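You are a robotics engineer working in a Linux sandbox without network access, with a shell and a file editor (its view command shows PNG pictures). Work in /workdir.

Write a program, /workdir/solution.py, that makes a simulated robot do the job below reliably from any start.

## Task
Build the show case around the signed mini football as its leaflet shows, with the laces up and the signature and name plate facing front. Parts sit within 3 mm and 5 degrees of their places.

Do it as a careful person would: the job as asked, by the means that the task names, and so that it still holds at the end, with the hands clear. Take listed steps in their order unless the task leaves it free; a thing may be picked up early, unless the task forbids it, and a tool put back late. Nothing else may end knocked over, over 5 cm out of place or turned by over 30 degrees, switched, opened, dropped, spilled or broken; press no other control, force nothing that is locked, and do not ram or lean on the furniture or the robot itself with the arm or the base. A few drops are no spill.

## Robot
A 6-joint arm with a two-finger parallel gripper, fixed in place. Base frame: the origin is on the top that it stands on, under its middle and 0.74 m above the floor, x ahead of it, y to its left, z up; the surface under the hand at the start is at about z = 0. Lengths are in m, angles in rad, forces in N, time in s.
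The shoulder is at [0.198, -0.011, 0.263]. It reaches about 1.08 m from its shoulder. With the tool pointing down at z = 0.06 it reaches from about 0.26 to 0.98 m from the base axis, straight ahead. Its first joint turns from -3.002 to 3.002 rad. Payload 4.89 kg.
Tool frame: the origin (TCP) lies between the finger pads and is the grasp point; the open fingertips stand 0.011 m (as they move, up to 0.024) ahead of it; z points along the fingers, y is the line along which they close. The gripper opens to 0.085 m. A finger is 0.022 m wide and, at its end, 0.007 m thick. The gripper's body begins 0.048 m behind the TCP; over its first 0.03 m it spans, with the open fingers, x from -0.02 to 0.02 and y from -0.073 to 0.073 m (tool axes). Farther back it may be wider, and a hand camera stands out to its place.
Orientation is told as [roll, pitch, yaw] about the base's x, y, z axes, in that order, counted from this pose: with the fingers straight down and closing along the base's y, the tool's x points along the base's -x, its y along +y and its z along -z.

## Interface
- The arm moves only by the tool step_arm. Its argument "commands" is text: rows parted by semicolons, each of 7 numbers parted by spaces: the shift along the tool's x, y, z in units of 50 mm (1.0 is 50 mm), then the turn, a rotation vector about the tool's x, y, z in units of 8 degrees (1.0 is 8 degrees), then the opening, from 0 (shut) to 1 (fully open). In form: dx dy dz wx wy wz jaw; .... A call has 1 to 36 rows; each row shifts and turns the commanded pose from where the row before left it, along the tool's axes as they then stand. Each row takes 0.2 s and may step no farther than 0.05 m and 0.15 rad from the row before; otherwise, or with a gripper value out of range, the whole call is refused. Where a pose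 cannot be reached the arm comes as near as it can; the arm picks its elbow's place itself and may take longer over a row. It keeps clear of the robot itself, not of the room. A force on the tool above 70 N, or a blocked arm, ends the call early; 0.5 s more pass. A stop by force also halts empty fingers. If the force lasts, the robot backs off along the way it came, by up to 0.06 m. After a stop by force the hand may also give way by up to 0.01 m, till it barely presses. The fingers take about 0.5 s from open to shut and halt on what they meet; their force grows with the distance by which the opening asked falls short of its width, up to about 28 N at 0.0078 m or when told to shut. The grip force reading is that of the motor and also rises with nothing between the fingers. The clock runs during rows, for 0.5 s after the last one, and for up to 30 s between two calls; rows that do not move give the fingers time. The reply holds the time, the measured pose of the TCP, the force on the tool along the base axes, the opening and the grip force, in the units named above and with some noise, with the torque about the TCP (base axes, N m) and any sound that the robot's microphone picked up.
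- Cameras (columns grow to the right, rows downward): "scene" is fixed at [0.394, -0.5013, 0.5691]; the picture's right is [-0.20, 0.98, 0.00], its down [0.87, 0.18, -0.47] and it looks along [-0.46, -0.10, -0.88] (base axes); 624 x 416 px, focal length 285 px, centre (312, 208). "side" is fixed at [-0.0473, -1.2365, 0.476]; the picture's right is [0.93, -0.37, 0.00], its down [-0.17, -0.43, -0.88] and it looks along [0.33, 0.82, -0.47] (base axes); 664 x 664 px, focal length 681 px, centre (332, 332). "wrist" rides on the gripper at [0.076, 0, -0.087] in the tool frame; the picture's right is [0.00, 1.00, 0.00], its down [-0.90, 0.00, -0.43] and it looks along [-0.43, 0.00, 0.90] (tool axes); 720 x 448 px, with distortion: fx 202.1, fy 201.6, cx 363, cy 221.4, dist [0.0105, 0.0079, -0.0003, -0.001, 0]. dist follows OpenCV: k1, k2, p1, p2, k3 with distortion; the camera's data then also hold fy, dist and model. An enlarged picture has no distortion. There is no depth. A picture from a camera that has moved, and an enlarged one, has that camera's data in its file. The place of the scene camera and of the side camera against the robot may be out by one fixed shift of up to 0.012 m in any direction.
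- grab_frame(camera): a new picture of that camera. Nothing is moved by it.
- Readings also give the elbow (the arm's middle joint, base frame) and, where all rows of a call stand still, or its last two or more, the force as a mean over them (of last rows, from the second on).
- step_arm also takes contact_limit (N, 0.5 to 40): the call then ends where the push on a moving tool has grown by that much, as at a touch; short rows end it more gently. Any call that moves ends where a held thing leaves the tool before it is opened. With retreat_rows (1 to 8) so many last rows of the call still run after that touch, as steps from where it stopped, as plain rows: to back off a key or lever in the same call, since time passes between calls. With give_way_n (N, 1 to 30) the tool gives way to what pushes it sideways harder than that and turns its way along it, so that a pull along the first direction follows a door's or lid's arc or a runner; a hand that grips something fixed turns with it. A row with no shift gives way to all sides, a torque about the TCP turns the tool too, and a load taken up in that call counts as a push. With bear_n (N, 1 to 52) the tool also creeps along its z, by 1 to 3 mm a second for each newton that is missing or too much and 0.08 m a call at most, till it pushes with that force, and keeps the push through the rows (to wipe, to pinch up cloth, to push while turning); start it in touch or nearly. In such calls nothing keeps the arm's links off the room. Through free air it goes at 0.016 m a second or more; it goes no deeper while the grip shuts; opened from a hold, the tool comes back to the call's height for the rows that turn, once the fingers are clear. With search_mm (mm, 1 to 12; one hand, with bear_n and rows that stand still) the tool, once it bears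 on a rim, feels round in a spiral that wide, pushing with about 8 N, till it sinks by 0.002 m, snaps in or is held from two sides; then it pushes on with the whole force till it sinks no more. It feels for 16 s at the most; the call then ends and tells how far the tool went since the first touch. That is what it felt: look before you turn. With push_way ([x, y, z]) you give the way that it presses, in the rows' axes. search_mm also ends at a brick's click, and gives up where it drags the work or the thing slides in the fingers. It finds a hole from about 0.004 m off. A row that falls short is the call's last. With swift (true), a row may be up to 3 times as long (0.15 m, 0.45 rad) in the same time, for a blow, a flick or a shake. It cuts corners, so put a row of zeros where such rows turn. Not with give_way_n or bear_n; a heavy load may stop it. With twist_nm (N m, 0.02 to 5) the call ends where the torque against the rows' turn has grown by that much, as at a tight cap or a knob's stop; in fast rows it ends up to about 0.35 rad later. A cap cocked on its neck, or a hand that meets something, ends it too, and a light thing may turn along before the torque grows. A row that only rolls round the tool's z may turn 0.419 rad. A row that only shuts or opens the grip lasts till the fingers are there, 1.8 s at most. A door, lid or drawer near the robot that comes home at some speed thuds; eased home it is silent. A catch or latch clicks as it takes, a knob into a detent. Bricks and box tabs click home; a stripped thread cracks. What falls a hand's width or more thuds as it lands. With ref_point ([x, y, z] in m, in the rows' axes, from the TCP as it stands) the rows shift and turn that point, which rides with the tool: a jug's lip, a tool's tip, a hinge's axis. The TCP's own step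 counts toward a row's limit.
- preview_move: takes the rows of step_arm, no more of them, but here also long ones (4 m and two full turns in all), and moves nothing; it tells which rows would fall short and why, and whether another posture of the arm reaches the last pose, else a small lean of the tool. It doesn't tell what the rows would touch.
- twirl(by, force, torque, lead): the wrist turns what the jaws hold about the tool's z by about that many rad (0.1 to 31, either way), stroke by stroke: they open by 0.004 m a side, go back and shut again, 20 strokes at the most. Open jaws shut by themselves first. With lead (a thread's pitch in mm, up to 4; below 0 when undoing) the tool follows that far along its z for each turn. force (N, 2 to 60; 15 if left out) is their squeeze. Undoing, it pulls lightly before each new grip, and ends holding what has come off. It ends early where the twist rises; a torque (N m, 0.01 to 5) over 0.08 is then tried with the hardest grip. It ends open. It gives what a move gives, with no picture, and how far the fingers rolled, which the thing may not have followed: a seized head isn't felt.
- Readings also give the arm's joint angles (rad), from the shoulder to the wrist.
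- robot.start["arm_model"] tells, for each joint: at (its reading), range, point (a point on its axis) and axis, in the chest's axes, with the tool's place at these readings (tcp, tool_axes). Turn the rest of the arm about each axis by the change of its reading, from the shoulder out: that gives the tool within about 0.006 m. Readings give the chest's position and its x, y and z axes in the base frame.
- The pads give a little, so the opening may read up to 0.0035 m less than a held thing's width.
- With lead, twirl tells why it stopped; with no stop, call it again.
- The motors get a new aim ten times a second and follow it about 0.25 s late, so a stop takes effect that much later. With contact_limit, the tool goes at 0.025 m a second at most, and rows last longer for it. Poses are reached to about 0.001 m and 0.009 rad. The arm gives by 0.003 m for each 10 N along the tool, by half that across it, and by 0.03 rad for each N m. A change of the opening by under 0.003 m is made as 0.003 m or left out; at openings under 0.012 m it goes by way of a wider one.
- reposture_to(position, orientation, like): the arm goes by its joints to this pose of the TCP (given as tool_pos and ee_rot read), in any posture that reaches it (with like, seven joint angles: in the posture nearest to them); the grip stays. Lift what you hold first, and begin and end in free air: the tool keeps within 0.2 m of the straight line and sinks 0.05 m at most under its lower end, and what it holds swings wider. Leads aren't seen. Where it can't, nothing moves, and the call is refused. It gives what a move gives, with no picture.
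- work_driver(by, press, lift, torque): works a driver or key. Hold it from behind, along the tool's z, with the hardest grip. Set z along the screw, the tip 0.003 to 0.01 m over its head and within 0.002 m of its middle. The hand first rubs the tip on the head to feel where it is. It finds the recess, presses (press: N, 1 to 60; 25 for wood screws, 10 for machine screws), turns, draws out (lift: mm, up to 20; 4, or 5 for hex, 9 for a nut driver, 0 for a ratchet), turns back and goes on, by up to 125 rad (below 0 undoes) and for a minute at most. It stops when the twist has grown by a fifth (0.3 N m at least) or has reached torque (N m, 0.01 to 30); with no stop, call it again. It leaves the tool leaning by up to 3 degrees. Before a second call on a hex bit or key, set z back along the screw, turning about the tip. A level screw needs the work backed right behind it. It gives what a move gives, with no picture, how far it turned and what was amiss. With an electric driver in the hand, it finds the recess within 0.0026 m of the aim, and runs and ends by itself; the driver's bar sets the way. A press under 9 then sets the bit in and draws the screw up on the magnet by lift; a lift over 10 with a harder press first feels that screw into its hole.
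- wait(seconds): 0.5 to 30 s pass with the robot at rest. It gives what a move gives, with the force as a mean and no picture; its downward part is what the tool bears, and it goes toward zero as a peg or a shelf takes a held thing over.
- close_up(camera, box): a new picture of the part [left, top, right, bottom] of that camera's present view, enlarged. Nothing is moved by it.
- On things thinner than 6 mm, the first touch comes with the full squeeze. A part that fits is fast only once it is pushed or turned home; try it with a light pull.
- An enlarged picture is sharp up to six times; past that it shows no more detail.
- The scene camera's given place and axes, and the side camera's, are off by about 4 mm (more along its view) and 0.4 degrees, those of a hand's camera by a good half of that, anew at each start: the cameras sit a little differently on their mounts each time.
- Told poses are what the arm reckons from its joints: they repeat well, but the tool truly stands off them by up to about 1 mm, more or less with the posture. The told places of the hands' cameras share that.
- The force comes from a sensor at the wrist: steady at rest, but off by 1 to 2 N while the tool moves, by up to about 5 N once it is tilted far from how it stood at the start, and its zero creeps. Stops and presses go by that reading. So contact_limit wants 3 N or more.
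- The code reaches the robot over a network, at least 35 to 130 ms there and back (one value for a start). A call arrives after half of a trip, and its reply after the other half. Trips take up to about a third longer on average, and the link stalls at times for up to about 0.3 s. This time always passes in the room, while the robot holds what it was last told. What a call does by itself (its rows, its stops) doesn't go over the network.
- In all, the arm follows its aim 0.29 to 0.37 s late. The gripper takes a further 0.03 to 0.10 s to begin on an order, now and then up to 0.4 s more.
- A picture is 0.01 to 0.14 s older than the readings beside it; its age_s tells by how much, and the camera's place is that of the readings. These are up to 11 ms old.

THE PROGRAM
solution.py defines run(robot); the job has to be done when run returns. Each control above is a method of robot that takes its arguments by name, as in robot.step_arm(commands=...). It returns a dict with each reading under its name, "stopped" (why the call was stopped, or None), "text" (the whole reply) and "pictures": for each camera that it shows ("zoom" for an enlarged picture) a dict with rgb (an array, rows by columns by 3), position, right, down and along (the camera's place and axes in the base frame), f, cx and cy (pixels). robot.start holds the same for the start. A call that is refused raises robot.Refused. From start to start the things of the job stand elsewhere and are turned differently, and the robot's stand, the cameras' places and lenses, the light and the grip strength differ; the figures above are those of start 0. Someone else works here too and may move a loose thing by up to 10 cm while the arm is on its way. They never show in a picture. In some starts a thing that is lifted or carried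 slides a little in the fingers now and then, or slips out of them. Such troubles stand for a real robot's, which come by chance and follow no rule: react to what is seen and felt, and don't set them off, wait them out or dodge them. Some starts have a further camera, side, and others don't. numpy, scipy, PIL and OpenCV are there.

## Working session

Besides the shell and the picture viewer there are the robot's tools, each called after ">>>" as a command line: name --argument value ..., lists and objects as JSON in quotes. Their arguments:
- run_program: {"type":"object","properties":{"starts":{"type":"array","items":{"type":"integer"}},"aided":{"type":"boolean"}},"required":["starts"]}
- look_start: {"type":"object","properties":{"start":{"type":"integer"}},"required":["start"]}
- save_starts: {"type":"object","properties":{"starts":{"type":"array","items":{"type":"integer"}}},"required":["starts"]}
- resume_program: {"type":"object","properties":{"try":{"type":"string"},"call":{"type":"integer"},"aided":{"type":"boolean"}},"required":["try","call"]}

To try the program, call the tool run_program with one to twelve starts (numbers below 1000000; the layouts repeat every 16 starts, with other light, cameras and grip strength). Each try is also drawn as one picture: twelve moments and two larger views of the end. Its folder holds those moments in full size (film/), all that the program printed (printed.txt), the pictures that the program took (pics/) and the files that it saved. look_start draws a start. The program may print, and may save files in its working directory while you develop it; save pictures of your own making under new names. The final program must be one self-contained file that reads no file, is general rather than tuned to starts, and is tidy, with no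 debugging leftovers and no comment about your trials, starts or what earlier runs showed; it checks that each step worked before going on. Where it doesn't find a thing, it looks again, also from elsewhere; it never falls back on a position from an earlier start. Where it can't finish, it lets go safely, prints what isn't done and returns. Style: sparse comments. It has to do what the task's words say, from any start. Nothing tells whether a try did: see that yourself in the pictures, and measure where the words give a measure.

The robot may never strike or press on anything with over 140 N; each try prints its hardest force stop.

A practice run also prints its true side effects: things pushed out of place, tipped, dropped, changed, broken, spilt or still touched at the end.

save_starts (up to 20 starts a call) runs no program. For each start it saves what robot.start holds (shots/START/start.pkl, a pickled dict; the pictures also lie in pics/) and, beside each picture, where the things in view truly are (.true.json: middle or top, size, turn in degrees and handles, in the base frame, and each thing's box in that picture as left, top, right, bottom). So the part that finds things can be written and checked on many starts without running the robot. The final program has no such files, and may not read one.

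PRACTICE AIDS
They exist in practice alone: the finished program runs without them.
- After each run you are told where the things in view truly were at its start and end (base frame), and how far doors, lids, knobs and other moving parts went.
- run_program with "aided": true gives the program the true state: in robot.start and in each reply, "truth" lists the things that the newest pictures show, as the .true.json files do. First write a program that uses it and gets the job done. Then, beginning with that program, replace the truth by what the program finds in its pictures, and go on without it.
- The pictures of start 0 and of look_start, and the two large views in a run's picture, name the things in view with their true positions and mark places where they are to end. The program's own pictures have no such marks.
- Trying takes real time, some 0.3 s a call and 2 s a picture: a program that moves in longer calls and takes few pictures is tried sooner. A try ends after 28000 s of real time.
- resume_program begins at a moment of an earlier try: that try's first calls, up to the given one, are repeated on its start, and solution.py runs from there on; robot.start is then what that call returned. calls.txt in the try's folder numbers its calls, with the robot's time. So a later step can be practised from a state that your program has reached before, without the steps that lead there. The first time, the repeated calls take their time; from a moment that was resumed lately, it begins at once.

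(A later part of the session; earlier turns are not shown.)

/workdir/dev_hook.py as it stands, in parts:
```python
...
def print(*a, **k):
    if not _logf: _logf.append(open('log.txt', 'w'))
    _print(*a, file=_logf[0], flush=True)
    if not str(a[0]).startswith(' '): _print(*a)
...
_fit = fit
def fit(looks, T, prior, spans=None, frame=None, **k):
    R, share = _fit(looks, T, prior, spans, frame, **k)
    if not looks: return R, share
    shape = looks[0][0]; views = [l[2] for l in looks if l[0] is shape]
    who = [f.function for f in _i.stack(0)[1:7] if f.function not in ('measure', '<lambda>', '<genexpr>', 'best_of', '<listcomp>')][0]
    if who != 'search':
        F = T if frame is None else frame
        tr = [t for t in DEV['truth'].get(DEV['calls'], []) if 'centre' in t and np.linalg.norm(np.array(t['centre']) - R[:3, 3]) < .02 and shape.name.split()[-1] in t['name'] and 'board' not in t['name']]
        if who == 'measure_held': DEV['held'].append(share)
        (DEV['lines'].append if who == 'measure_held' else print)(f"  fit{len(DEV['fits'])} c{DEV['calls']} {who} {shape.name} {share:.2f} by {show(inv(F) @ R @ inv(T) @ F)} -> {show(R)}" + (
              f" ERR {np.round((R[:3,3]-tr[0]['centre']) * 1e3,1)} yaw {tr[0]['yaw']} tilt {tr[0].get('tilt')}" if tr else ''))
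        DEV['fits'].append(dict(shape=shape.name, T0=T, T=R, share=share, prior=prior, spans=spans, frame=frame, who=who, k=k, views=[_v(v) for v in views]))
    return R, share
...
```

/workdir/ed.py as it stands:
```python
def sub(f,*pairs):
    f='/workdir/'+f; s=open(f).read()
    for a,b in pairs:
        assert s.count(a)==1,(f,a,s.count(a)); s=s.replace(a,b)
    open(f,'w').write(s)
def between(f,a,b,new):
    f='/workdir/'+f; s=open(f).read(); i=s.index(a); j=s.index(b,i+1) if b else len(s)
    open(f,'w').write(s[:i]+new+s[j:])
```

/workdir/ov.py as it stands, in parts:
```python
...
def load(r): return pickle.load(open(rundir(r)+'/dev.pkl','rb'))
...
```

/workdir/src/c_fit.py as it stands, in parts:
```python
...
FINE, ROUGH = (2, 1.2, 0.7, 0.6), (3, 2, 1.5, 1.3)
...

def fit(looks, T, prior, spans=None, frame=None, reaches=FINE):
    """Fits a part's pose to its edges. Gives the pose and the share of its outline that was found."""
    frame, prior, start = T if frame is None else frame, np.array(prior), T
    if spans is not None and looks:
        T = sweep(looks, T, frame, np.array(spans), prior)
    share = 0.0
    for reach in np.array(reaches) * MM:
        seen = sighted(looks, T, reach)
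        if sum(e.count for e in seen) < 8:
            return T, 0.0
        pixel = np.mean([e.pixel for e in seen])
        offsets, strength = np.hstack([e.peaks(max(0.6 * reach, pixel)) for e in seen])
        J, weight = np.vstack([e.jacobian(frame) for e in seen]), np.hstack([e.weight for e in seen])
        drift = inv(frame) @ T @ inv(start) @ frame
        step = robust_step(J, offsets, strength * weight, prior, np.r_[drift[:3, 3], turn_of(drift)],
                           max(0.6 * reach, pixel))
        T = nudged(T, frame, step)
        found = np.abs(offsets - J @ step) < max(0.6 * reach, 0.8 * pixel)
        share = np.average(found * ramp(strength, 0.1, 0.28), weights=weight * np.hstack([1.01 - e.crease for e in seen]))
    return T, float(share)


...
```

>>> run_program --starts '[13,14,15,33,34,38,36,39,44,35,41,42]' --aided true

```text
start 13: the program ran to its end; ended at 8 s after 63 calls; force stops 0; side effects: none; picture: runs/019_start13/film.png
truly, at the start (base frame, m): show case base middle [0.197, -0.511, 0.011], turned -84.0 degrees; ball cradle middle [0.11, -0.333, 0.008], turned -65.0 degrees; signed mini football middle [0.353, -0.338, 0.035], turned -89.0 degrees; grooved post middle [0.225, -0.785, 0.054], turned -90.0 degrees; grooved post middle [0.225, -0.847, 0.054], turned -90.0 degrees; grooved post middle [0.325, -0.785, 0.054], turned -90.0 degrees; grooved post middle [0.325, -0.847, 0.054], turned -90.0 degrees; long clear pane middle [0.364, -0.683, 0.046], turned -90.0 degrees; short clear pane middle [0.19, -0.683, 0.046], turned -90.0 degrees; short clear pane middle [0.306, -0.683, 0.046], turned -90.0 degrees; long clear pane middle [0.248, -0.683, 0.046], turned -90.0 degrees; show case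 lid middle [0.226, -0.214, 0.025], turned -89.0 degrees; name plate middle [0.348, -0.203, 0.022], turned -89.0 degrees
truly, at the end (base frame, m): show case base middle [0.197, -0.511, 0.011], turned -84.0 degrees; ball cradle middle [0.11, -0.333, 0.008], turned -65.0 degrees; signed mini football middle [0.353, -0.338, 0.035], turned -89.0 degrees; grooved post middle [0.225, -0.785, 0.054], turned -90.0 degrees; grooved post middle [0.225, -0.847, 0.054], turned -90.0 degrees; grooved post middle [0.325, -0.785, 0.054], turned -90.0 degrees; grooved post middle [0.325, -0.847, 0.054], turned -90.0 degrees; long clear pane middle [0.364, -0.683, 0.046], turned -90.0 degrees; short clear pane middle [0.19, -0.683, 0.046], turned -90.0 degrees; short clear pane middle [0.306, -0.683, 0.046], turned -90.0 degrees; long clear pane middle [0.248, -0.683, 0.046], turned -90.0 degrees; show case lid middle [0.226, -0.214, 0.025], turned -89.0 degrees; name plate middle [0.348, -0.203, 0.022], turned -89.0 degrees
stopped: no place to look from; not built in: cradle, football, name plate, post, post, post, post, short pane, short pane, long pane, long pane, lid

start 14: the program ran to its end; ended at 93 s after 78 calls; force stops 0; side effects: case cradle is still touched; picture: runs/019_start14/film.png
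truly, at the start (base frame, m): show case base middle [0.233, -0.51, 0.011], turned -94.0 degrees; ball cradle middle [0.099, -0.348, 0.008], turned 55.0 degrees; signed mini football middle [0.347, -0.33, 0.035], turned -90.0 degrees; grooved post middle [0.225, -0.785, 0.054], turned -90.0 degrees; grooved post middle [0.225, -0.847, 0.054], turned -90.0 degrees; grooved post middle [0.325, -0.785, 0.054], turned -90.0 degrees; grooved post middle [0.325, -0.847, 0.054], turned -90.0 degrees; long clear pane middle [0.363, -0.683, 0.046], turned -90.0 degrees; short clear pane middle [0.189, -0.683, 0.046], turned -90.0 degrees; short clear pane middle [0.305, -0.683, 0.046], turned -90.0 degrees; long clear pane middle [0.247, -0.683, 0.046], turned -90.0 degrees; show case lid middle [0.223, -0.203, 0.025], turned -90.0 degrees; name plate middle [0.345, -0.195, 0.022], turned -90.0 degrees; pane board middle [0.275, -0.745, 0.012], turned -90.0 degrees; football board middle [0.275, -0.255, 0.009], turned -90.0 degrees; leaflet middle [0.542, -0.399, 0.133], turned -91.0 degrees
truly, at the end (base frame, m): show case base middle [0.233, -0.51, 0.011], turned -94.0 degrees; ball cradle middle [0.243, -0.511, 0.07], turned 85.0 degrees; signed mini football middle [0.347, -0.33, 0.035], turned -90.0 degrees; grooved post middle [0.225, -0.785, 0.054], turned -90.0 degrees; grooved post middle [0.225, -0.847, 0.054], turned -90.0 degrees; grooved post middle [0.325, -0.785, 0.054], turned -90.0 degrees; grooved post middle [0.325, -0.847, 0.054], turned -90.0 degrees; long clear pane middle [0.363, -0.683, 0.046], turned -90.0 degrees; short clear pane middle [0.189, -0.683, 0.046], turned -90.0 degrees; short clear pane middle [0.305, -0.683, 0.046], turned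 -90.0 degrees; long clear pane middle [0.247, -0.683, 0.046], turned -90.0 degrees; show case lid middle [0.223, -0.203, 0.025], turned -90.0 degrees; name plate middle [0.345, -0.195, 0.022], turned -90.0 degrees; pane board middle [0.275, -0.745, 0.012], turned -90.0 degrees; football board middle [0.275, -0.255, 0.009], turned -90.0 degrees; leaflet middle [0.542, -0.399, 0.133], turned -91.0 degrees
Traceback (most recent call last):
  File "solution.py", line 1300, in run
    try: _run(Spy(robot))
         ~~~~^^^^^^^^^^^^
  File "solution.py", line 1210, in run
    job.build()
    ~~~~~~~~~^^
  File "solution.py", line 1186, in build
    self.put(step)
    ~~~~~~~~^^^^^^
  File "solution.py", line 1127, in put
    self.measure_held()
    ~~~~~~~~~~~~~~~~~^^
  File "solution.py", line 1290, in measure_held
    try: _mh(self, *a, **k)
         ~~~^^^^^^^^^^^^^^^
  File "solution.py", line 1087, in measure_held
    fits = [fit(looks, last, prior, [0, .001, 0, 0, 0, 0], pads, FINE[1:])]
            ~~~^^^^^^^^^^^^^^^^^^^^^^^^^^^^^^^^^^^^^^^^^^^^^^^^^^^^^^^^^^^
TypeError: fit() takes from 3 to 5 positional arguments but 6 were given

start 15: the program ran to its end; ended at 88 s after 51 calls; force stops 0; side effects: case cradle is still touched; picture: runs/019_start15/film.png
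truly, at the start (base frame, m): show case base middle [0.312, -0.459, 0.011], turned 81.0 degrees; ball cradle middle [0.18, -0.347, 0.012], turned -65.0 degrees; signed mini football middle [0.342, -0.274, 0.035], turned -95.0 degrees; grooved post middle [0.225, -0.735, 0.054], turned -90.0 degrees; grooved post middle [0.225, -0.797, 0.054], turned -90.0 degrees; grooved post middle [0.325, -0.735, 0.054], turned -90.0 degrees; grooved post middle [0.325, -0.797, 0.054], turned -90.0 degrees; long clear pane middle [0.364, -0.633, 0.046], turned -90.0 degrees; short clear pane middle [0.19, -0.633, 0.046], turned -90.0 degrees; short clear pane middle [0.306, -0.633, 0.046], turned -90.0 degrees; long clear pane middle [0.248, -0.633, 0.046], turned -90.0 degrees; show case lid middle [0.229, -0.137, 0.025], turned -95.0 degrees; name plate middle [0.351, -0.139, 0.022], turned -95.0 degrees; leaflet middle [0.564, -0.387, 0.133], turned -86.0 degrees; football board middle [0.277, -0.193, 0.009], turned -95.0 degrees; yellow towel middle [0.404, 0.075, 0.023], its own corners [[0.306, 0.028, 0.003], [0.431, 0.057, 0.003], [0.474, 0.161, 0.003], [0.266, 0.085, 0.003]], 26% lying open
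truly, at the end (base frame, m): show case base middle [0.312, -0.459, 0.011], turned 81.0 degrees; ball cradle middle [0.303, -0.457, 0.07], turned -99.0 degrees; signed mini football middle [0.342, -0.274, 0.035], turned -95.0 degrees; grooved post middle [0.225, -0.735, 0.054], turned -90.0 degrees; grooved post middle [0.225, -0.797, 0.054], turned -90.0 degrees; grooved post middle [0.325, -0.735, 0.054], turned -90.0 degrees; grooved post middle [0.325, -0.797, 0.054], turned -90.0 degrees; long clear pane middle [0.364, -0.633, 0.046], turned -90.0 degrees; short clear pane middle [0.19, -0.633, 0.046], turned -90.0 degrees; short clear pane middle [0.306, -0.633, 0.046], turned -90.0 degrees; long clear pane middle [0.248, -0.633, 0.046], turned -90.0 degrees; show case lid middle [0.229, -0.137, 0.025], turned -95.0 degrees; name plate middle [0.351, -0.139, 0.022], turned -95.0 degrees; pane board middle [0.275, -0.695, 0.012], turned -90.0 degrees; leaflet middle [0.564, -0.387, 0.133], turned -86.0 degrees; football board middle [0.277, -0.193, 0.009], turned -95.0 degrees
Traceback (most recent call last):
  File "solution.py", line 1300, in run
    try: _run(Spy(robot))
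         ~~~~^^^^^^^^^^^^
  File "solution.py", line 1210, in run
    job.build()
    ~~~~~~~~~^^
  File "solution.py", line 1186, in build
    self.put(step)
    ~~~~~~~~^^^^^^
  File "solution.py", line 1127, in put
    self.measure_held()
    ~~~~~~~~~~~~~~~~~^^
  File "solution.py", line 1290, in measure_held
    try: _mh(self, *a, **k)
         ~~~^^^^^^^^^^^^^^^
  File "solution.py", line 1087, in measure_held
    fits = [fit(looks, last, prior, [0, .001, 0, 0, 0, 0], pads, FINE[1:])]
            ~~~^^^^^^^^^^^^^^^^^^^^^^^^^^^^^^^^^^^^^^^^^^^^^^^^^^^^^^^^^^^
TypeError: fit() takes from 3 to 5 positional arguments but 6 were given

start 33: the program ran to its end; ended at 95 s after 56 calls; force stops 0; side effects: case cradle is still touched; picture: runs/019_start33/film.png
truly, at the start (base frame, m): show case base middle [0.206, -0.451, 0.011], turned 101.0 degrees; ball cradle middle [0.19, -0.304, 0.017], turned -127.0 degrees; signed mini football middle [0.364, -0.262, 0.035], turned -83.0 degrees; grooved post middle [0.225, -0.735, 0.054], turned -90.0 degrees; grooved post middle [0.225, -0.797, 0.054], turned -90.0 degrees; grooved post middle [0.325, -0.735, 0.054], turned -90.0 degrees; grooved post middle [0.325, -0.797, 0.054], turned -90.0 degrees; long clear pane middle [0.363, -0.633, 0.046], turned -90.0 degrees; short clear pane middle [0.189, -0.633, 0.046], turned -90.0 degrees; short clear pane middle [0.305, -0.633, 0.046], turned -90.0 degrees; long clear pane middle [0.247, -0.633, 0.046], turned -90.0 degrees; show case lid middle [0.226, -0.151, 0.025], turned -83.0 degrees; name plate middle [0.346, -0.128, 0.022], turned -83.0 degrees; pane board middle [0.275, -0.695, 0.012], turned -90.0 degrees
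truly, at the end (base frame, m): show case base middle [0.206, -0.451, 0.011], turned 101.0 degrees; ball cradle middle [0.196, -0.453, 0.07], turned -79.0 degrees; signed mini football middle [0.364, -0.262, 0.035], turned -83.0 degrees; grooved post middle [0.225, -0.735, 0.054], turned -90.0 degrees; grooved post middle [0.225, -0.797, 0.054], turned -90.0 degrees; grooved post middle [0.325, -0.735, 0.054], turned -90.0 degrees; grooved post middle [0.325, -0.797, 0.054], turned -90.0 degrees; long clear pane middle [0.363, -0.633, 0.046], turned -90.0 degrees; short clear pane middle [0.189, -0.633, 0.046], turned -90.0 degrees; short clear pane middle [0.305, -0.633, 0.046], turned -90.0 degrees; long clear pane middle [0.247, -0.633, 0.046], turned -90.0 degrees; show case lid middle [0.226, -0.151, 0.025], turned -83.0 degrees; name plate middle [0.346, -0.128, 0.022], turned -83.0 degrees; pane board middle [0.275, -0.695, 0.012], turned -90.0 degrees; football board middle [0.284, -0.196, 0.009], turned -83.0 degrees; leaflet middle [0.574, -0.451, 0.133], turned -90.0 degrees
Traceback (most recent call last):
  File "solution.py", line 1300, in run
    try: _run(Spy(robot))
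         ~~~~^^^^^^^^^^^^
  File "solution.py", line 1210, in run
    job.build()
    ~~~~~~~~~^^
  File "solution.py", line 1186, in build
    self.put(step)
    ~~~~~~~~^^^^^^
  File "solution.py", line 1127, in put
    self.measure_held()
    ~~~~~~~~~~~~~~~~~^^
  File "solution.py", line 1290, in measure_held
    try: _mh(self, *a, **k)
         ~~~^^^^^^^^^^^^^^^
  File "solution.py", line 1087, in measure_held
    fits = [fit(looks, last, prior, [0, .001, 0, 0, 0, 0], pads, FINE[1:])]
            ~~~^^^^^^^^^^^^^^^^^^^^^^^^^^^^^^^^^^^^^^^^^^^^^^^^^^^^^^^^^^^
TypeError: fit() takes from 3 to 5 positional arguments but 6 were given

start 34: the program ran to its end; ended at 93 s after 54 calls; force stops 0; side effects: case cradle is still touched; picture: runs/019_start34/film.png
truly, at the start (base frame, m): show case base middle [0.301, -0.5, 0.011], turned 75.0 degrees; ball cradle middle [0.217, -0.35, 0.017], turned -106.0 degrees; signed mini football middle [0.359, -0.312, 0.035], turned -84.0 degrees; grooved post middle [0.225, -0.785, 0.054], turned -90.0 degrees; grooved post middle [0.225, -0.847, 0.054], turned -90.0 degrees; grooved post middle [0.325, -0.785, 0.054], turned -90.0 degrees; grooved post middle [0.325, -0.847, 0.054], turned -90.0 degrees; long clear pane middle [0.363, -0.683, 0.046], turned -90.0 degrees; short clear pane middle [0.189, -0.683, 0.046], turned -90.0 degrees; short clear pane middle [0.305, -0.683, 0.046], turned -90.0 degrees; long clear pane middle [0.247, -0.683, 0.046], turned -90.0 degrees; show case lid middle [0.222, -0.199, 0.025], turned -84.0 degrees; name plate middle [0.342, -0.178, 0.022], turned -84.0 degrees; leaflet middle [0.56, -0.486, 0.133], turned -90.0 degrees; pane board middle [0.275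, -0.745, 0.012], turned -90.0 degrees
truly, at the end (base frame, m): show case base middle [0.301, -0.5, 0.011], turned 75.0 degrees; ball cradle middle [0.292, -0.498, 0.069], turned -105.0 degrees; signed mini football middle [0.359, -0.312, 0.035], turned -84.0 degrees; grooved post middle [0.225, -0.785, 0.054], turned -90.0 degrees; grooved post middle [0.225, -0.847, 0.054], turned -90.0 degrees; grooved post middle [0.325, -0.785, 0.054], turned -90.0 degrees; grooved post middle [0.325, -0.847, 0.054], turned -90.0 degrees; long clear pane middle [0.363, -0.683, 0.046], turned -90.0 degrees; short clear pane middle [0.189, -0.683, 0.046], turned -90.0 degrees; short clear pane middle [0.305, -0.683, 0.046], turned -90.0 degrees; long clear pane middle [0.247, -0.683, 0.046], turned -90.0 degrees; show case lid middle [0.222, -0.199, 0.025], turned -84.0 degrees; name plate middle [0.342, -0.178, 0.022], turned -84.0 degrees; pane board middle [0.275, -0.745, 0.012], turned -90.0 degrees; leaflet middle [0.56, -0.486, 0.133], turned -90.0 degrees; football board middle [0.279, -0.245, 0.009], turned -84.0 degrees
Traceback (most recent call last):
  File "solution.py", line 1300, in run
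    try: _run(Spy(robot))
         ~~~~^^^^^^^^^^^^
  File "solution.py", line 1210, in run
    job.build()
    ~~~~~~~~~^^
  File "solution.py", line 1186, in build
    self.put(step)
    ~~~~~~~~^^^^^^
  File "solution.py", line 1127, in put
    self.measure_held()
    ~~~~~~~~~~~~~~~~~^^
  File "solution.py", line 1290, in measure_held
    try: _mh(self, *a, **k)
         ~~~^^^^^^^^^^^^^^^
  File "solution.py", line 1087, in measure_held
    fits = [fit(looks, last, prior, [0, .001, 0, 0, 0, 0], pads, FINE[1:])]
            ~~~^^^^^^^^^^^^^^^^^^^^^^^^^^^^^^^^^^^^^^^^^^^^^^^^^^^^^^^^^^^
TypeError: fit() takes from 3 to 5 positional arguments but 6 were given

start 38: the program ran to its end; ended at 93 s after 67 calls; force stops 0; side effects: case cradle is still touched; picture: runs/019_start38/film.png
truly, at the start (base frame, m): show case base middle [0.233, -0.403, 0.011], turned -97.0 degrees; ball cradle middle [0.081, -0.232, 0.008], turned 20.0 degrees; signed mini football middle [0.347, -0.23, 0.035], turned -90.0 degrees; grooved post middle [0.225, -0.685, 0.054], turned -90.0 degrees; grooved post middle [0.225, -0.747, 0.054], turned -90.0 degrees; grooved post middle [0.325, -0.685, 0.054], turned -90.0 degrees; grooved post middle [0.325, -0.747, 0.054], turned -90.0 degrees; long clear pane middle [0.364, -0.583, 0.046], turned -90.0 degrees; short clear pane middle [0.19, -0.583, 0.046], turned -90.0 degrees; short clear pane middle [0.306, -0.583, 0.046], turned -90.0 degrees; long clear pane middle [0.248, -0.583, 0.046], turned -90.0 degrees; show case lid middle [0.223, -0.103, 0.025], turned -90.0 degrees; name plate middle [0.345, -0.095, 0.022], turned -90.0 degrees; leaflet middle [0.545, -0.333, 0.133], turned -80.0 degrees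; pane board middle [0.275, -0.645, 0.012], turned -90.0 degrees; football board middle [0.275, -0.155, 0.009], turned -90.0 degrees
truly, at the end (base frame, m): show case base middle [0.233, -0.403, 0.011], turned -97.0 degrees; ball cradle middle [0.241, -0.405, 0.07], turned 83.0 degrees; signed mini football middle [0.347, -0.23, 0.035], turned -90.0 degrees; grooved post middle [0.225, -0.685, 0.054], turned -90.0 degrees; grooved post middle [0.225, -0.747, 0.054], turned -90.0 degrees; grooved post middle [0.325, -0.685, 0.054], turned -90.0 degrees; grooved post middle [0.325, -0.747, 0.054], turned -90.0 degrees; long clear pane middle [0.364, -0.583, 0.046], turned -90.0 degrees; short clear pane middle [0.19, -0.583, 0.046], turned -90.0 degrees; short clear pane middle [0.306, -0.583, 0.046], turned -90.0 degrees; long clear pane middle [0.248, -0.583, 0.046], turned -90.0 degrees; show case lid middle [0.223, -0.103, 0.025], turned -90.0 degrees; name plate middle [0.345, -0.095, 0.022], turned -90.0 degrees; pane board middle [0.275, -0.645, 0.012], turned -90.0 degrees; football board middle [0.275, -0.155, 0.009], turned -90.0 degrees; leaflet middle [0.545, -0.333, 0.133], turned -80.0 degrees
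Traceback (most recent call last):
  File "solution.py", line 1300, in run
    try: _run(Spy(robot))
         ~~~~^^^^^^^^^^^^
  File "solution.py", line 1210, in run
    job.build()
    ~~~~~~~~~^^
  File "solution.py", line 1186, in build
    self.put(step)
    ~~~~~~~~^^^^^^
  File "solution.py", line 1127, in put
    self.measure_held()
    ~~~~~~~~~~~~~~~~~^^
  File "solution.py", line 1290, in measure_held
    try: _mh(self, *a, **k)
         ~~~^^^^^^^^^^^^^^^
  File "solution.py", line 1087, in measure_held
    fits = [fit(looks, last, prior, [0, .001, 0, 0, 0, 0], pads, FINE[1:])]
            ~~~^^^^^^^^^^^^^^^^^^^^^^^^^^^^^^^^^^^^^^^^^^^^^^^^^^^^^^^^^^^
TypeError: fit() takes from 3 to 5 positional arguments but 6 were given

start 36: the program ran to its end; ended at 92 s after 50 calls; force stops 0; side effects: case cradle is still touched; picture: runs/019_start36/film.png
truly, at the start (base frame, m): show case base middle [0.233, -0.518, 0.011], turned -90.0 degrees; ball cradle middle [0.088, -0.641, 0.008], turned 32.0 degrees; signed mini football middle [0.378, -0.329, 0.035], turned -79.0 degrees; grooved post middle [0.225, -0.785, 0.054], turned -90.0 degrees; grooved post middle [0.225, -0.847, 0.054], turned -90.0 degrees; grooved post middle [0.325, -0.785, 0.054], turned -90.0 degrees; grooved post middle [0.325, -0.847, 0.054], turned -90.0 degrees; long clear pane middle [0.364, -0.683, 0.046], turned -90.0 degrees; short clear pane middle [0.19, -0.683, 0.046], turned -90.0 degrees; short clear pane middle [0.306, -0.683, 0.046], turned -90.0 degrees; long clear pane middle [0.248, -0.683, 0.046], turned -90.0 degrees; show case lid middle [0.233, -0.227, 0.025], turned -79.0 degrees; name plate middle [0.351, -0.197, 0.022],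 turned -79.0 degrees; football board middle [0.293, -0.269, 0.009], turned -79.0 degrees; yellow towel middle [0.404, 0.025, 0.023], its own corners [[0.306, -0.022, 0.003], [0.431, 0.007, 0.003], [0.474, 0.111, 0.003], [0.266, 0.035, 0.003]], 26% lying open; leaflet middle [0.571, -0.513, 0.133], turned -90.0 degrees
truly, at the end (base frame, m): show case base middle [0.233, -0.518, 0.011], turned -90.0 degrees; ball cradle middle [0.244, -0.519, 0.069], turned 90.0 degrees; signed mini football middle [0.378, -0.329, 0.035], turned -79.0 degrees; grooved post middle [0.225, -0.785, 0.054], turned -90.0 degrees; grooved post middle [0.225, -0.847, 0.054], turned -90.0 degrees; grooved post middle [0.325, -0.785, 0.054], turned -90.0 degrees; grooved post middle [0.325, -0.847, 0.054], turned -90.0 degrees; long clear pane middle [0.364, -0.683, 0.046], turned -90.0 degrees; short clear pane middle [0.19, -0.683, 0.046], turned -90.0 degrees; short clear pane middle [0.306, -0.683, 0.046], turned -90.0 degrees; long clear pane middle [0.248, -0.683, 0.046], turned -90.0 degrees; show case lid middle [0.233, -0.227, 0.025], turned -79.0 degrees; name plate middle [0.351, -0.197, 0.022], turned -79.0 degrees; pane board middle [0.275, -0.745, 0.012], turned -90.0 degrees; football board middle [0.293, -0.269, 0.009], turned -79.0 degrees; leaflet middle [0.571, -0.513, 0.133], turned -90.0 degrees
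Traceback (most recent call last):
  File "solution.py", line 1300, in run
    try: _run(Spy(robot))
         ~~~~^^^^^^^^^^^^
  File "solution.py", line 1210, in run
    job.build()
    ~~~~~~~~~^^
  File "solution.py", line 1186, in build
    self.put(step)
    ~~~~~~~~^^^^^^
  File "solution.py", line 1127, in put
    self.measure_held()
    ~~~~~~~~~~~~~~~~~^^
  File "solution.py", line 1290, in measure_held
    try: _mh(self, *a, **k)
         ~~~^^^^^^^^^^^^^^^
  File "solution.py", line 1087, in measure_held
    fits = [fit(looks, last, prior, [0, .001, 0, 0, 0, 0], pads, FINE[1:])]
            ~~~^^^^^^^^^^^^^^^^^^^^^^^^^^^^^^^^^^^^^^^^^^^^^^^^^^^^^^^^^^^
TypeError: fit() takes from 3 to 5 positional arguments but 6 were given

start 39: the program ran to its end; ended at 126 s after 99 calls; force stops 0; side effects: case cradle is still touched; picture: runs/019_start39/film.png
truly, at the start (base frame, m): show case base middle [0.264, -0.412, 0.011], turned -9.0 degrees; ball cradle middle [0.05, -0.53, 0.008], turned 160.0 degrees; signed mini football middle [0.363, -0.218, 0.035], turned -83.0 degrees; grooved post middle [0.225, -0.685, 0.054], turned -90.0 degrees; grooved post middle [0.225, -0.747, 0.054], turned -90.0 degrees; grooved post middle [0.325, -0.685, 0.054], turned -90.0 degrees; grooved post middle [0.325, -0.747, 0.054], turned -90.0 degrees; long clear pane middle [0.363, -0.583, 0.046], turned -90.0 degrees; short clear pane middle [0.189, -0.583, 0.046], turned -90.0 degrees; short clear pane middle [0.305, -0.583, 0.046], turned -90.0 degrees; long clear pane middle [0.247, -0.583, 0.046], turned -90.0 degrees; show case lid middle [0.225, -0.107, 0.025], turned -83.0 degrees; name plate middle [0.345, -0.084, 0.022],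 turned -83.0 degrees; pane board middle [0.275, -0.645, 0.012], turned -90.0 degrees
truly, at the end (base frame, m): show case base middle [0.264, -0.412, 0.011], turned -9.0 degrees; ball cradle middle [0.266, -0.402, 0.069], turned 170.0 degrees; signed mini football middle [0.363, -0.218, 0.035], turned -83.0 degrees; grooved post middle [0.225, -0.685, 0.054], turned -90.0 degrees; grooved post middle [0.225, -0.747, 0.054], turned -90.0 degrees; grooved post middle [0.325, -0.685, 0.054], turned -90.0 degrees; grooved post middle [0.325, -0.747, 0.054], turned -90.0 degrees; long clear pane middle [0.363, -0.583, 0.046], turned -90.0 degrees; short clear pane middle [0.189, -0.583, 0.046], turned -90.0 degrees; short clear pane middle [0.305, -0.583, 0.046], turned -90.0 degrees; long clear pane middle [0.247, -0.583, 0.046], turned -90.0 degrees; show case lid middle [0.225, -0.107, 0.025], turned -83.0 degrees; name plate middle [0.345, -0.084, 0.022], turned -83.0 degrees; pane board middle [0.275, -0.645, 0.012], turned -90.0 degrees; leaflet middle [0.531, -0.357, 0.133], turned -89.0 degrees; football board middle [0.283, -0.152, 0.009], turned -83.0 degrees
trying again: the cradle is not where it was
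Traceback (most recent call last):
  File "solution.py", line 1300, in run
    try: _run(Spy(robot))
         ~~~~^^^^^^^^^^^^
  File "solution.py", line 1210, in run
    job.build()
    ~~~~~~~~~^^
  File "solution.py", line 1186, in build
    self.put(step)
    ~~~~~~~~^^^^^^
  File "solution.py", line 1127, in put
    self.measure_held()
    ~~~~~~~~~~~~~~~~~^^
  File "solution.py", line 1290, in measure_held
    try: _mh(self, *a, **k)
         ~~~^^^^^^^^^^^^^^^
  File "solution.py", line 1087, in measure_held
    fits = [fit(looks, last, prior, [0, .001, 0, 0, 0, 0], pads, FINE[1:])]
            ~~~^^^^^^^^^^^^^^^^^^^^^^^^^^^^^^^^^^^^^^^^^^^^^^^^^^^^^^^^^^^
TypeError: fit() takes from 3 to 5 positional arguments but 6 were given

start 44: the program ran to its end; ended at 93 s after 50 calls; force stops 0; side effects: case cradle is still touched; picture: runs/019_start44/film.png
truly, at the start (base frame, m): show case base middle [0.201, -0.447, 0.011], turned 101.0 degrees; ball cradle middle [0.198, -0.308, 0.017], turned -10.0 degrees; signed mini football middle [0.369, -0.267, 0.035], turned -85.0 degrees; grooved post middle [0.225, -0.735, 0.054], turned -90.0 degrees; grooved post middle [0.225, -0.797, 0.054], turned -90.0 degrees; grooved post middle [0.325, -0.735, 0.054], turned -90.0 degrees; grooved post middle [0.325, -0.797, 0.054], turned -90.0 degrees; long clear pane middle [0.364, -0.633, 0.046], turned -90.0 degrees; short clear pane middle [0.19, -0.633, 0.046], turned -90.0 degrees; short clear pane middle [0.306, -0.633, 0.046], turned -90.0 degrees; long clear pane middle [0.248, -0.633, 0.046], turned -90.0 degrees; show case lid middle [0.234, -0.152, 0.025], turned -85.0 degrees; name plate middle [0.355, -0.133, 0.022],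 turned -85.0 degrees; leaflet middle [0.569, -0.38, 0.133], turned -93.0 degrees; football board middle [0.29, -0.199, 0.009], turned -85.0 degrees; pane board middle [0.275, -0.695, 0.012], turned -90.0 degrees
truly, at the end (base frame, m): show case base middle [0.201, -0.447, 0.011], turned 101.0 degrees; ball cradle middle [0.191, -0.45, 0.07], turned -79.0 degrees; signed mini football middle [0.369, -0.267, 0.035], turned -85.0 degrees; grooved post middle [0.225, -0.735, 0.054], turned -90.0 degrees; grooved post middle [0.225, -0.797, 0.054], turned -90.0 degrees; grooved post middle [0.325, -0.735, 0.054], turned -90.0 degrees; grooved post middle [0.325, -0.797, 0.054], turned -90.0 degrees; long clear pane middle [0.364, -0.633, 0.046], turned -90.0 degrees; short clear pane middle [0.19, -0.633, 0.046], turned -90.0 degrees; short clear pane middle [0.306, -0.633, 0.046], turned -90.0 degrees; long clear pane middle [0.248, -0.633, 0.046], turned -90.0 degrees; show case lid middle [0.234, -0.152, 0.025], turned -85.0 degrees; name plate middle [0.355, -0.133, 0.022], turned -85.0 degrees; pane board middle [0.275, -0.695, 0.012], turned -90.0 degrees; football board middle [0.29, -0.199, 0.009], turned -85.0 degrees; leaflet middle [0.569, -0.38, 0.133], turned -93.0 degrees
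Traceback (most recent call last):
  File "solution.py", line 1300, in run
    try: _run(Spy(robot))
         ~~~~^^^^^^^^^^^^
  File "solution.py", line 1210, in run
    job.build()
    ~~~~~~~~~^^
  File "solution.py", line 1186, in build
    self.put(step)
    ~~~~~~~~^^^^^^
  File "solution.py", line 1127, in put
    self.measure_held()
    ~~~~~~~~~~~~~~~~~^^
  File "solution.py", line 1290, in measure_held
    try: _mh(self, *a, **k)
         ~~~^^^^^^^^^^^^^^^
  File "solution.py", line 1087, in measure_held
    fits = [fit(looks, last, prior, [0, .001, 0, 0, 0, 0], pads, FINE[1:])]
            ~~~^^^^^^^^^^^^^^^^^^^^^^^^^^^^^^^^^^^^^^^^^^^^^^^^^^^^^^^^^^^
TypeError: fit() takes from 3 to 5 positional arguments but 6 were given

start 35: the program ran to its end; ended at 94 s after 55 calls; force stops 0; side effects: case cradle is still touched; picture: runs/019_start35/film.png
truly, at the start (base frame, m): show case base middle [0.309, -0.408, 0.011], turned 166.0 degrees; ball cradle middle [0.225, -0.257, 0.017], turned -85.0 degrees; signed mini football middle [0.356, -0.23, 0.035], turned -85.0 degrees; grooved post middle [0.225, -0.685, 0.054], turned -90.0 degrees; grooved post middle [0.225, -0.747, 0.054], turned -90.0 degrees; grooved post middle [0.325, -0.685, 0.054], turned -90.0 degrees; grooved post middle [0.325, -0.747, 0.054], turned -90.0 degrees; long clear pane middle [0.364, -0.583, 0.046], turned -90.0 degrees; short clear pane middle [0.19, -0.583, 0.046], turned -90.0 degrees; short clear pane middle [0.306, -0.583, 0.046], turned -90.0 degrees; long clear pane middle [0.248, -0.583, 0.046], turned -90.0 degrees; show case lid middle [0.222, -0.113, 0.025], turned -85.0 degrees; name plate middle [0.343, -0.095, 0.022],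 turned -85.0 degrees; pane board middle [0.275, -0.645, 0.012], turned -90.0 degrees
truly, at the end (base frame, m): show case base middle [0.309, -0.408, 0.011], turned 166.0 degrees; ball cradle middle [0.307, -0.419, 0.07], turned -14.0 degrees; signed mini football middle [0.356, -0.23, 0.035], turned -85.0 degrees; grooved post middle [0.225, -0.685, 0.054], turned -90.0 degrees; grooved post middle [0.225, -0.747, 0.054], turned -90.0 degrees; grooved post middle [0.325, -0.685, 0.054], turned -90.0 degrees; grooved post middle [0.325, -0.747, 0.054], turned -90.0 degrees; long clear pane middle [0.364, -0.583, 0.046], turned -90.0 degrees; short clear pane middle [0.19, -0.583, 0.046], turned -90.0 degrees; short clear pane middle [0.306, -0.583, 0.046], turned -90.0 degrees; long clear pane middle [0.248, -0.583, 0.046], turned -90.0 degrees; show case lid middle [0.222, -0.113, 0.025], turned -85.0 degrees; name plate middle [0.343, -0.095, 0.022], turned -85.0 degrees; leaflet middle [0.547, -0.432, 0.133], turned -99.0 degrees; pane board middle [0.275, -0.645, 0.012], turned -90.0 degrees; football board middle [0.278, -0.161, 0.009], turned -85.0 degrees
Traceback (most recent call last):
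  File "solution.py", line 1300, in run
    try: _run(Spy(robot))
         ~~~~^^^^^^^^^^^^
  File "solution.py", line 1210, in run
    job.build()
    ~~~~~~~~~^^
  File "solution.py", line 1186, in build
    self.put(step)
    ~~~~~~~~^^^^^^
  File "solution.py", line 1127, in put
    self.measure_held()
    ~~~~~~~~~~~~~~~~~^^
  File "solution.py", line 1290, in measure_held
    try: _mh(self, *a, **k)
         ~~~^^^^^^^^^^^^^^^
  File "solution.py", line 1087, in measure_held
    fits = [fit(looks, last, prior, [0, .001, 0, 0, 0, 0], pads, FINE[1:])]
            ~~~^^^^^^^^^^^^^^^^^^^^^^^^^^^^^^^^^^^^^^^^^^^^^^^^^^^^^^^^^^^
TypeError: fit() takes from 3 to 5 positional arguments but 6 were given

start 41: the program ran to its end; ended at 97 s after 57 calls; force stops 0; side effects: case cradle is still touched; picture: runs/019_start41/film.png
truly, at the start (base frame, m): show case base middle [0.324, -0.506, 0.011], turned 84.0 degrees; ball cradle middle [0.149, -0.35, 0.013], turned 173.0 degrees; signed mini football middle [0.355, -0.337, 0.035], turned -87.0 degrees; grooved post middle [0.227, -0.79, 0.054], turned -87.0 degrees; grooved post middle [0.23, -0.852, 0.054], turned -87.0 degrees; grooved post middle [0.327, -0.785, 0.054], turned -87.0 degrees; grooved post middle [0.33, -0.847, 0.054], turned -87.0 degrees; long clear pane middle [0.36, -0.682, 0.046], turned -87.0 degrees; short clear pane middle [0.186, -0.69, 0.046], turned -87.0 degrees; short clear pane middle [0.302, -0.684, 0.046], turned -87.0 degrees; long clear pane middle [0.244, -0.687, 0.046], turned -87.0 degrees; show case lid middle [0.224, -0.216, 0.025], turned -87.0 degrees; name plate middle [0.346, -0.202, 0.022], turned -87.0 degrees; yellow towel middle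 [0.404, 0.025, 0.023], its own corners [[0.306, -0.022, 0.003], [0.431, 0.007, 0.003], [0.474, 0.111, 0.003], [0.266, 0.035, 0.003]], 26% lying open; football board middle [0.279, -0.266, 0.009], turned -87.0 degrees; leaflet middle [0.573, -0.447, 0.133], turned -90.0 degrees
truly, at the end (base frame, m): show case base middle [0.324, -0.506, 0.011], turned 84.0 degrees; ball cradle middle [0.314, -0.504, 0.07], turned -95.0 degrees; signed mini football middle [0.355, -0.337, 0.035], turned -87.0 degrees; grooved post middle [0.227, -0.79, 0.054], turned -87.0 degrees; grooved post middle [0.23, -0.852, 0.054], turned -87.0 degrees; grooved post middle [0.327, -0.785, 0.054], turned -87.0 degrees; grooved post middle [0.33, -0.847, 0.054], turned -87.0 degrees; long clear pane middle [0.36, -0.682, 0.046], turned -87.0 degrees; short clear pane middle [0.186, -0.69, 0.046], turned -87.0 degrees; short clear pane middle [0.302, -0.684, 0.046], turned -87.0 degrees; long clear pane middle [0.244, -0.687, 0.046], turned -87.0 degrees; show case lid middle [0.224, -0.216, 0.025], turned -87.0 degrees; name plate middle [0.346, -0.202, 0.022], turned -87.0 degrees; leaflet middle [0.573, -0.447, 0.133], turned -90.0 degrees; pane board middle [0.275, -0.748, 0.012], turned -87.0 degrees; football board middle [0.279, -0.266, 0.009], turned -87.0 degrees
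Traceback (most recent call last):
  File "solution.py", line 1300, in run
    try: _run(Spy(robot))
         ~~~~^^^^^^^^^^^^
  File "solution.py", line 1210, in run
    job.build()
    ~~~~~~~~~^^
  File "solution.py", line 1186, in build
    self.put(step)
    ~~~~~~~~^^^^^^
  File "solution.py", line 1127, in put
    self.measure_held()
    ~~~~~~~~~~~~~~~~~^^
  File "solution.py", line 1290, in measure_held
    try: _mh(self, *a, **k)
         ~~~^^^^^^^^^^^^^^^
  File "solution.py", line 1087, in measure_held
    fits = [fit(looks, last, prior, [0, .001, 0, 0, 0, 0], pads, FINE[1:])]
            ~~~^^^^^^^^^^^^^^^^^^^^^^^^^^^^^^^^^^^^^^^^^^^^^^^^^^^^^^^^^^^
TypeError: fit() takes from 3 to 5 positional arguments but 6 were given

start 42: the program ran to its end; ended at 91 s after 50 calls; force stops 0; side effects: case cradle is still touched; picture: runs/019_start42/film.png
truly, at the start (base frame, m): show case base middle [0.239, -0.458, 0.011], turned -92.0 degrees; ball cradle middle [0.171, -0.304, 0.017], turned -22.0 degrees; signed mini football middle [0.36, -0.287, 0.035], turned -94.0 degrees; grooved post middle [0.225, -0.735, 0.054], turned -90.0 degrees; grooved post middle [0.225, -0.797, 0.054], turned -90.0 degrees; grooved post middle [0.325, -0.735, 0.054], turned -90.0 degrees; grooved post middle [0.325, -0.797, 0.054], turned -90.0 degrees; long clear pane middle [0.363, -0.633, 0.046], turned -90.0 degrees; short clear pane middle [0.189, -0.633, 0.046], turned -90.0 degrees; short clear pane middle [0.305, -0.633, 0.046], turned -90.0 degrees; long clear pane middle [0.247, -0.633, 0.046], turned -90.0 degrees; show case lid middle [0.244, -0.152, 0.025], turned -94.0 degrees; name plate middle [0.367, -0.152, 0.022],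 turned -94.0 degrees; football board middle [0.293, -0.207, 0.009], turned -94.0 degrees; leaflet middle [0.565, -0.476, 0.133], turned -95.0 degrees; pane board middle [0.275, -0.695, 0.012], turned -90.0 degrees
truly, at the end (base frame, m): show case base middle [0.239, -0.458, 0.011], turned -92.0 degrees; ball cradle middle [0.249, -0.458, 0.067], turned -92.0 degrees; signed mini football middle [0.36, -0.287, 0.035], turned -94.0 degrees; grooved post middle [0.225, -0.735, 0.054], turned -90.0 degrees; grooved post middle [0.225, -0.797, 0.054], turned -90.0 degrees; grooved post middle [0.325, -0.735, 0.054], turned -90.0 degrees; grooved post middle [0.325, -0.797, 0.054], turned -90.0 degrees; long clear pane middle [0.363, -0.633, 0.046], turned -90.0 degrees; short clear pane middle [0.189, -0.633, 0.046], turned -90.0 degrees; short clear pane middle [0.305, -0.633, 0.046], turned -90.0 degrees; long clear pane middle [0.247, -0.633, 0.046], turned -90.0 degrees; show case lid middle [0.244, -0.152, 0.025], turned -94.0 degrees; name plate middle [0.367, -0.152, 0.022], turned -94.0 degrees; pane board middle [0.275, -0.695, 0.012], turned -90.0 degrees; football board middle [0.293, -0.207, 0.009], turned -94.0 degrees; leaflet middle [0.565, -0.476, 0.133], turned -95.0 degrees
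Traceback (most recent call last):
  File "solution.py", line 1300, in run
    try: _run(Spy(robot))
         ~~~~^^^^^^^^^^^^
  File "solution.py", line 1210, in run
    job.build()
    ~~~~~~~~~^^
  File "solution.py", line 1186, in build
    self.put(step)
    ~~~~~~~~^^^^^^
  File "solution.py", line 1127, in put
    self.measure_held()
    ~~~~~~~~~~~~~~~~~^^
  File "solution.py", line 1290, in measure_held
    try: _mh(self, *a, **k)
         ~~~^^^^^^^^^^^^^^^
  File "solution.py", line 1087, in measure_held
    fits = [fit(looks, last, prior, [0, .001, 0, 0, 0, 0], pads, FINE[1:])]
            ~~~^^^^^^^^^^^^^^^^^^^^^^^^^^^^^^^^^^^^^^^^^^^^^^^^^^^^^^^^^^^
TypeError: fit() takes from 3 to 5 positional arguments but 6 were given
```

```bash
cd /workdir && python3 - <<'E'
from ed import *
sub('dev_hook.py',('def fit(looks, T, prior, spans=None, frame=None, **k):\n','def fit(looks, T, prior, spans=None, frame=None, reaches=FINE):\n    k = dict(reaches=reaches)\n'))
E
head -c 1500 runs/019_start13/log.txt; head -5 runs/019_start13/calls.txt | cut -c1-300; python3 -c "
import pickle,glob
for s in sorted(glob.glob('shots/*/start.pkl'),key=lambda s:int(s.split('/')[1])):
    d=pickle.load(open(s,'rb')); print(s.split('/')[1],d['tool_pos'],d['ee_rot'],d['joint angles'])
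" | head -20
```

```text
  PREVIEW 1 would fall short: row 1, 2, 3 (row 1: the arm would meet the robot's body; short by 0.37 m and 0.0 rad; another posture of the arm reaches the last pose)
  PREVIEW 2 would fall short: row 1, 2, 3, 4 (row 1: the arm would meet the robot's body; short by 0.37 m and 0.0 rad; no clear posture reaches the last pose from here; it does with the tool turned by [-0.454, -0.262, 0.0] rad about the base axes)
  PREVIEW 3 would fall short: row 1, 2, 3 (row 1: the arm would meet the robot's body; short by 0.37 m and 0.0 rad; another posture of the arm reaches the last pose)
  PREVIEW 4 would fall short: row 1, 2, 3 (row 1: the arm would meet the robot's body; short by 0.37 m and 0.0 rad; another posture of the arm reaches the last pose)
  PREVIEW 5 would fall short: row 1, 2, 3 (row 1: the arm would meet the robot's body; short by 0.37 m and 0.0 rad; another posture of the arm reaches the last pose)
  PREVIEW 6 would fall short: row 1, 2, 3 (row 1: the arm would meet the robot's body; short by 0.37 m and 0.0 rad; no clear posture reaches the last pose from here; it does with the tool turned by [-0.367, -0.367, 0.0] rad about the base axes)
  PREVIEW 7 would fall short: row 1, 2, 3, 4, 5, 6, 7 (row 1: the arm would meet the robot's body; short by 0.37 m and 0.0 rad; another posture of the arm reaches the last pose)
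  PREVIEW 8 would fall short: row 1, 2, 3 (row 1: the arm would meet the robot's body; short by 0.37 m and 0.0 rad; another posture of the arm reaches the last pose)1 0.2 s preview_move
2 0.3 s preview_move
3 0.4 s preview_move
4 0.5 s preview_move
5 0.6 s preview_move
0 [0.1467, -0.5911, 0.2729] [0.0, 0.0, 0.0] [-1.651, 0.291, 0.0, 1.684, 1.976, 1.571, -1.651]
1 [0.0103, -0.4557, 0.2501] [-0.002, -0.002, -0.003] [-1.977, -0.005, 0.0, 2.098, 2.094, 1.569, -1.972]
2 [0.2213, -0.4622, 0.2797] [-0.002, -0.002, 0.0] [-1.513, 0.037, 0.0, 1.972, 2.011, 1.571, -1.513]
3 [-0.1606, -0.759, 0.2663] [0.0, 0.0, 0.002] [-2.025, 0.757, 0.0, 0.974, 1.733, 1.571, -2.025]
4 [0.334, -0.3203, 0.2506] [-0.002, 0.0, 0.002] [-1.185, -0.098, 0.0, 2.185, 2.087, 1.573, -1.189]
5 [0.3773, -0.3143, 0.2752] [0.0, 0.0, 0.0] [-1.086, -0.065, 0.0, 2.082, 2.019, 1.571, -1.086]
6 [0.0188, -0.5169, 0.3192] [0.0, 0.002, 0.002] [-1.911, 0.07, 0.0, 1.827, 1.897, 1.573, -1.913]
7 [0.3983, -0.2909, 0.2672] [0.0, 0.0, 0.002] [-1.016, -0.056, 0.0, 2.098, 2.042, 1.571, -1.018]
8 [0.3798, -0.2484, 0.2614] [0.0, 0.0, 0.002] [-0.998, -0.157, 0.0, 2.203, 2.046, 1.571, -1.0]
9 [0.2468, -0.3568, 0.2492] [-0.002, 0.0, 0.002] [-1.428, -0.147, 0.0, 2.231, 2.084, 1.571, -1.429]
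10 [0.3667, -0.3893, 0.2884] [-0.003, 0.004, 0.005] [-1.176, 0.042, 0.0, 1.943, 1.986, 1.574, -1.182]
11 [0.0952, -0.4349, 0.2772] [-0.002, 0.0, 0.0] [-1.803, -0.093, 0.0, 2.105, 2.012, 1.571, -1.803]
12 [0.324, -0.5543, 0.3052] [0.0, 0.0, 0.0] [-1.346, 0.302, 0.0, 1.583, 1.885, 1.571, -1.346]
13 [-0.2579, -0.7318, 0.4324] [0.0, 0.0, 0.0] [-2.15, 0.836, 0.0, 0.405, 1.243, 1.571, -2.15]
14 [0.1971, -0.4973, 0.3189] [-0.002, 0.0, 0.0] [-1.566, 0.063, 0.0, 1.836, 1.901, 1.571, -1.566]
15 [0.5533, -0.2418, 0.2787] [0.0, 0.0, 0.002] [-0.702, 0.178, 0.0, 1.815, 1.993, 1.571, -0.703]
```

```bash
cd /workdir && python3 -c "
import cv2,numpy as np,glob
fs=sorted(glob.glob('shots/13/pics/*.png')); print(fs)
ims=[cv2.imread(f) for f in fs]; h=max(i.shape[0] for i in ims)
cv2.imwrite('pics/m.png',np.hstack([np.pad(i,((0,h-i.shape[0]),(0,0),(0,0))) for i in ims]))
import pickle;d=pickle.load(open('shots/13/start.pkl','rb'));print(d['elbow'],d['chest position'],d['text'][:600]); print({k:v['position'] for k,v in d['pictures'].items()})"; grep -o "row 1[^)]*)" runs/019_start13/log.txt | cut -c1-100 | sed 's/, 2.*(row/ (row/' | sort | uniq -c
```

```text
['shots/13/pics/000_scene.png', 'shots/13/pics/000_side.png', 'shots/13/pics/000_wrist.png']
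[-0.107, -0.2681, 0.548] [0.0001, -0.0, 0.263] clock: 0.0
tool_pos: [-0.2579, -0.7318, 0.4324]
ee_rot: [0.0, 0.0, 0.0]
ft_force: [0.0, 0.0, 0.0]
torque: [0.0, 0.0, 0.0]
grip_width: 0.0851
gripper_force: 0.1
joint angles: [-2.15, 0.836, 0.0, 0.405, 1.243, 1.571, -2.15]
elbow: [-0.107, -0.2681, 0.548]
chest position: [0.0001, -0.0, 0.263]
chest axes: [[1.0, 0.0004, 0.0], [-0.0004, 1.0, 0.0], [0.0, 0.0, 1.0]]
{'scene': array([ 0.3913, -0.5003,  0.5709]), 'wrist': array([-0.3339, -0.7313,  0.5191]), 'side': array([-0.5513, -1.1159,  0.3901])}
      3 row 1 (row 1: the arm would meet the robot's body; short by 0.37 m and 0.0 rad;
      6 row 1 (row 1: the arm would meet the robot's body; short by 0.37 m and 0.0 rad; an
     18 row 1 (row 1: the arm would meet the robot's body; short by 0.37 m and 0.0 rad; another 
     15 row 1 (row 1: the arm would meet the robot's body; short by 0.37 m and 0.0 rad; another pos
     15 row 1 (row 1: the arm would meet the robot's body; short by 0.37 m and 0.0 rad; another postur
      1 row 1 (row 1: the arm would meet the robot's body; short by 0.37 m and 0.0 rad; no clear po
      2 row 1 (row 1: the arm would meet the robot's body; short by 0.37 m and 0.0 rad; no clear postu
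```

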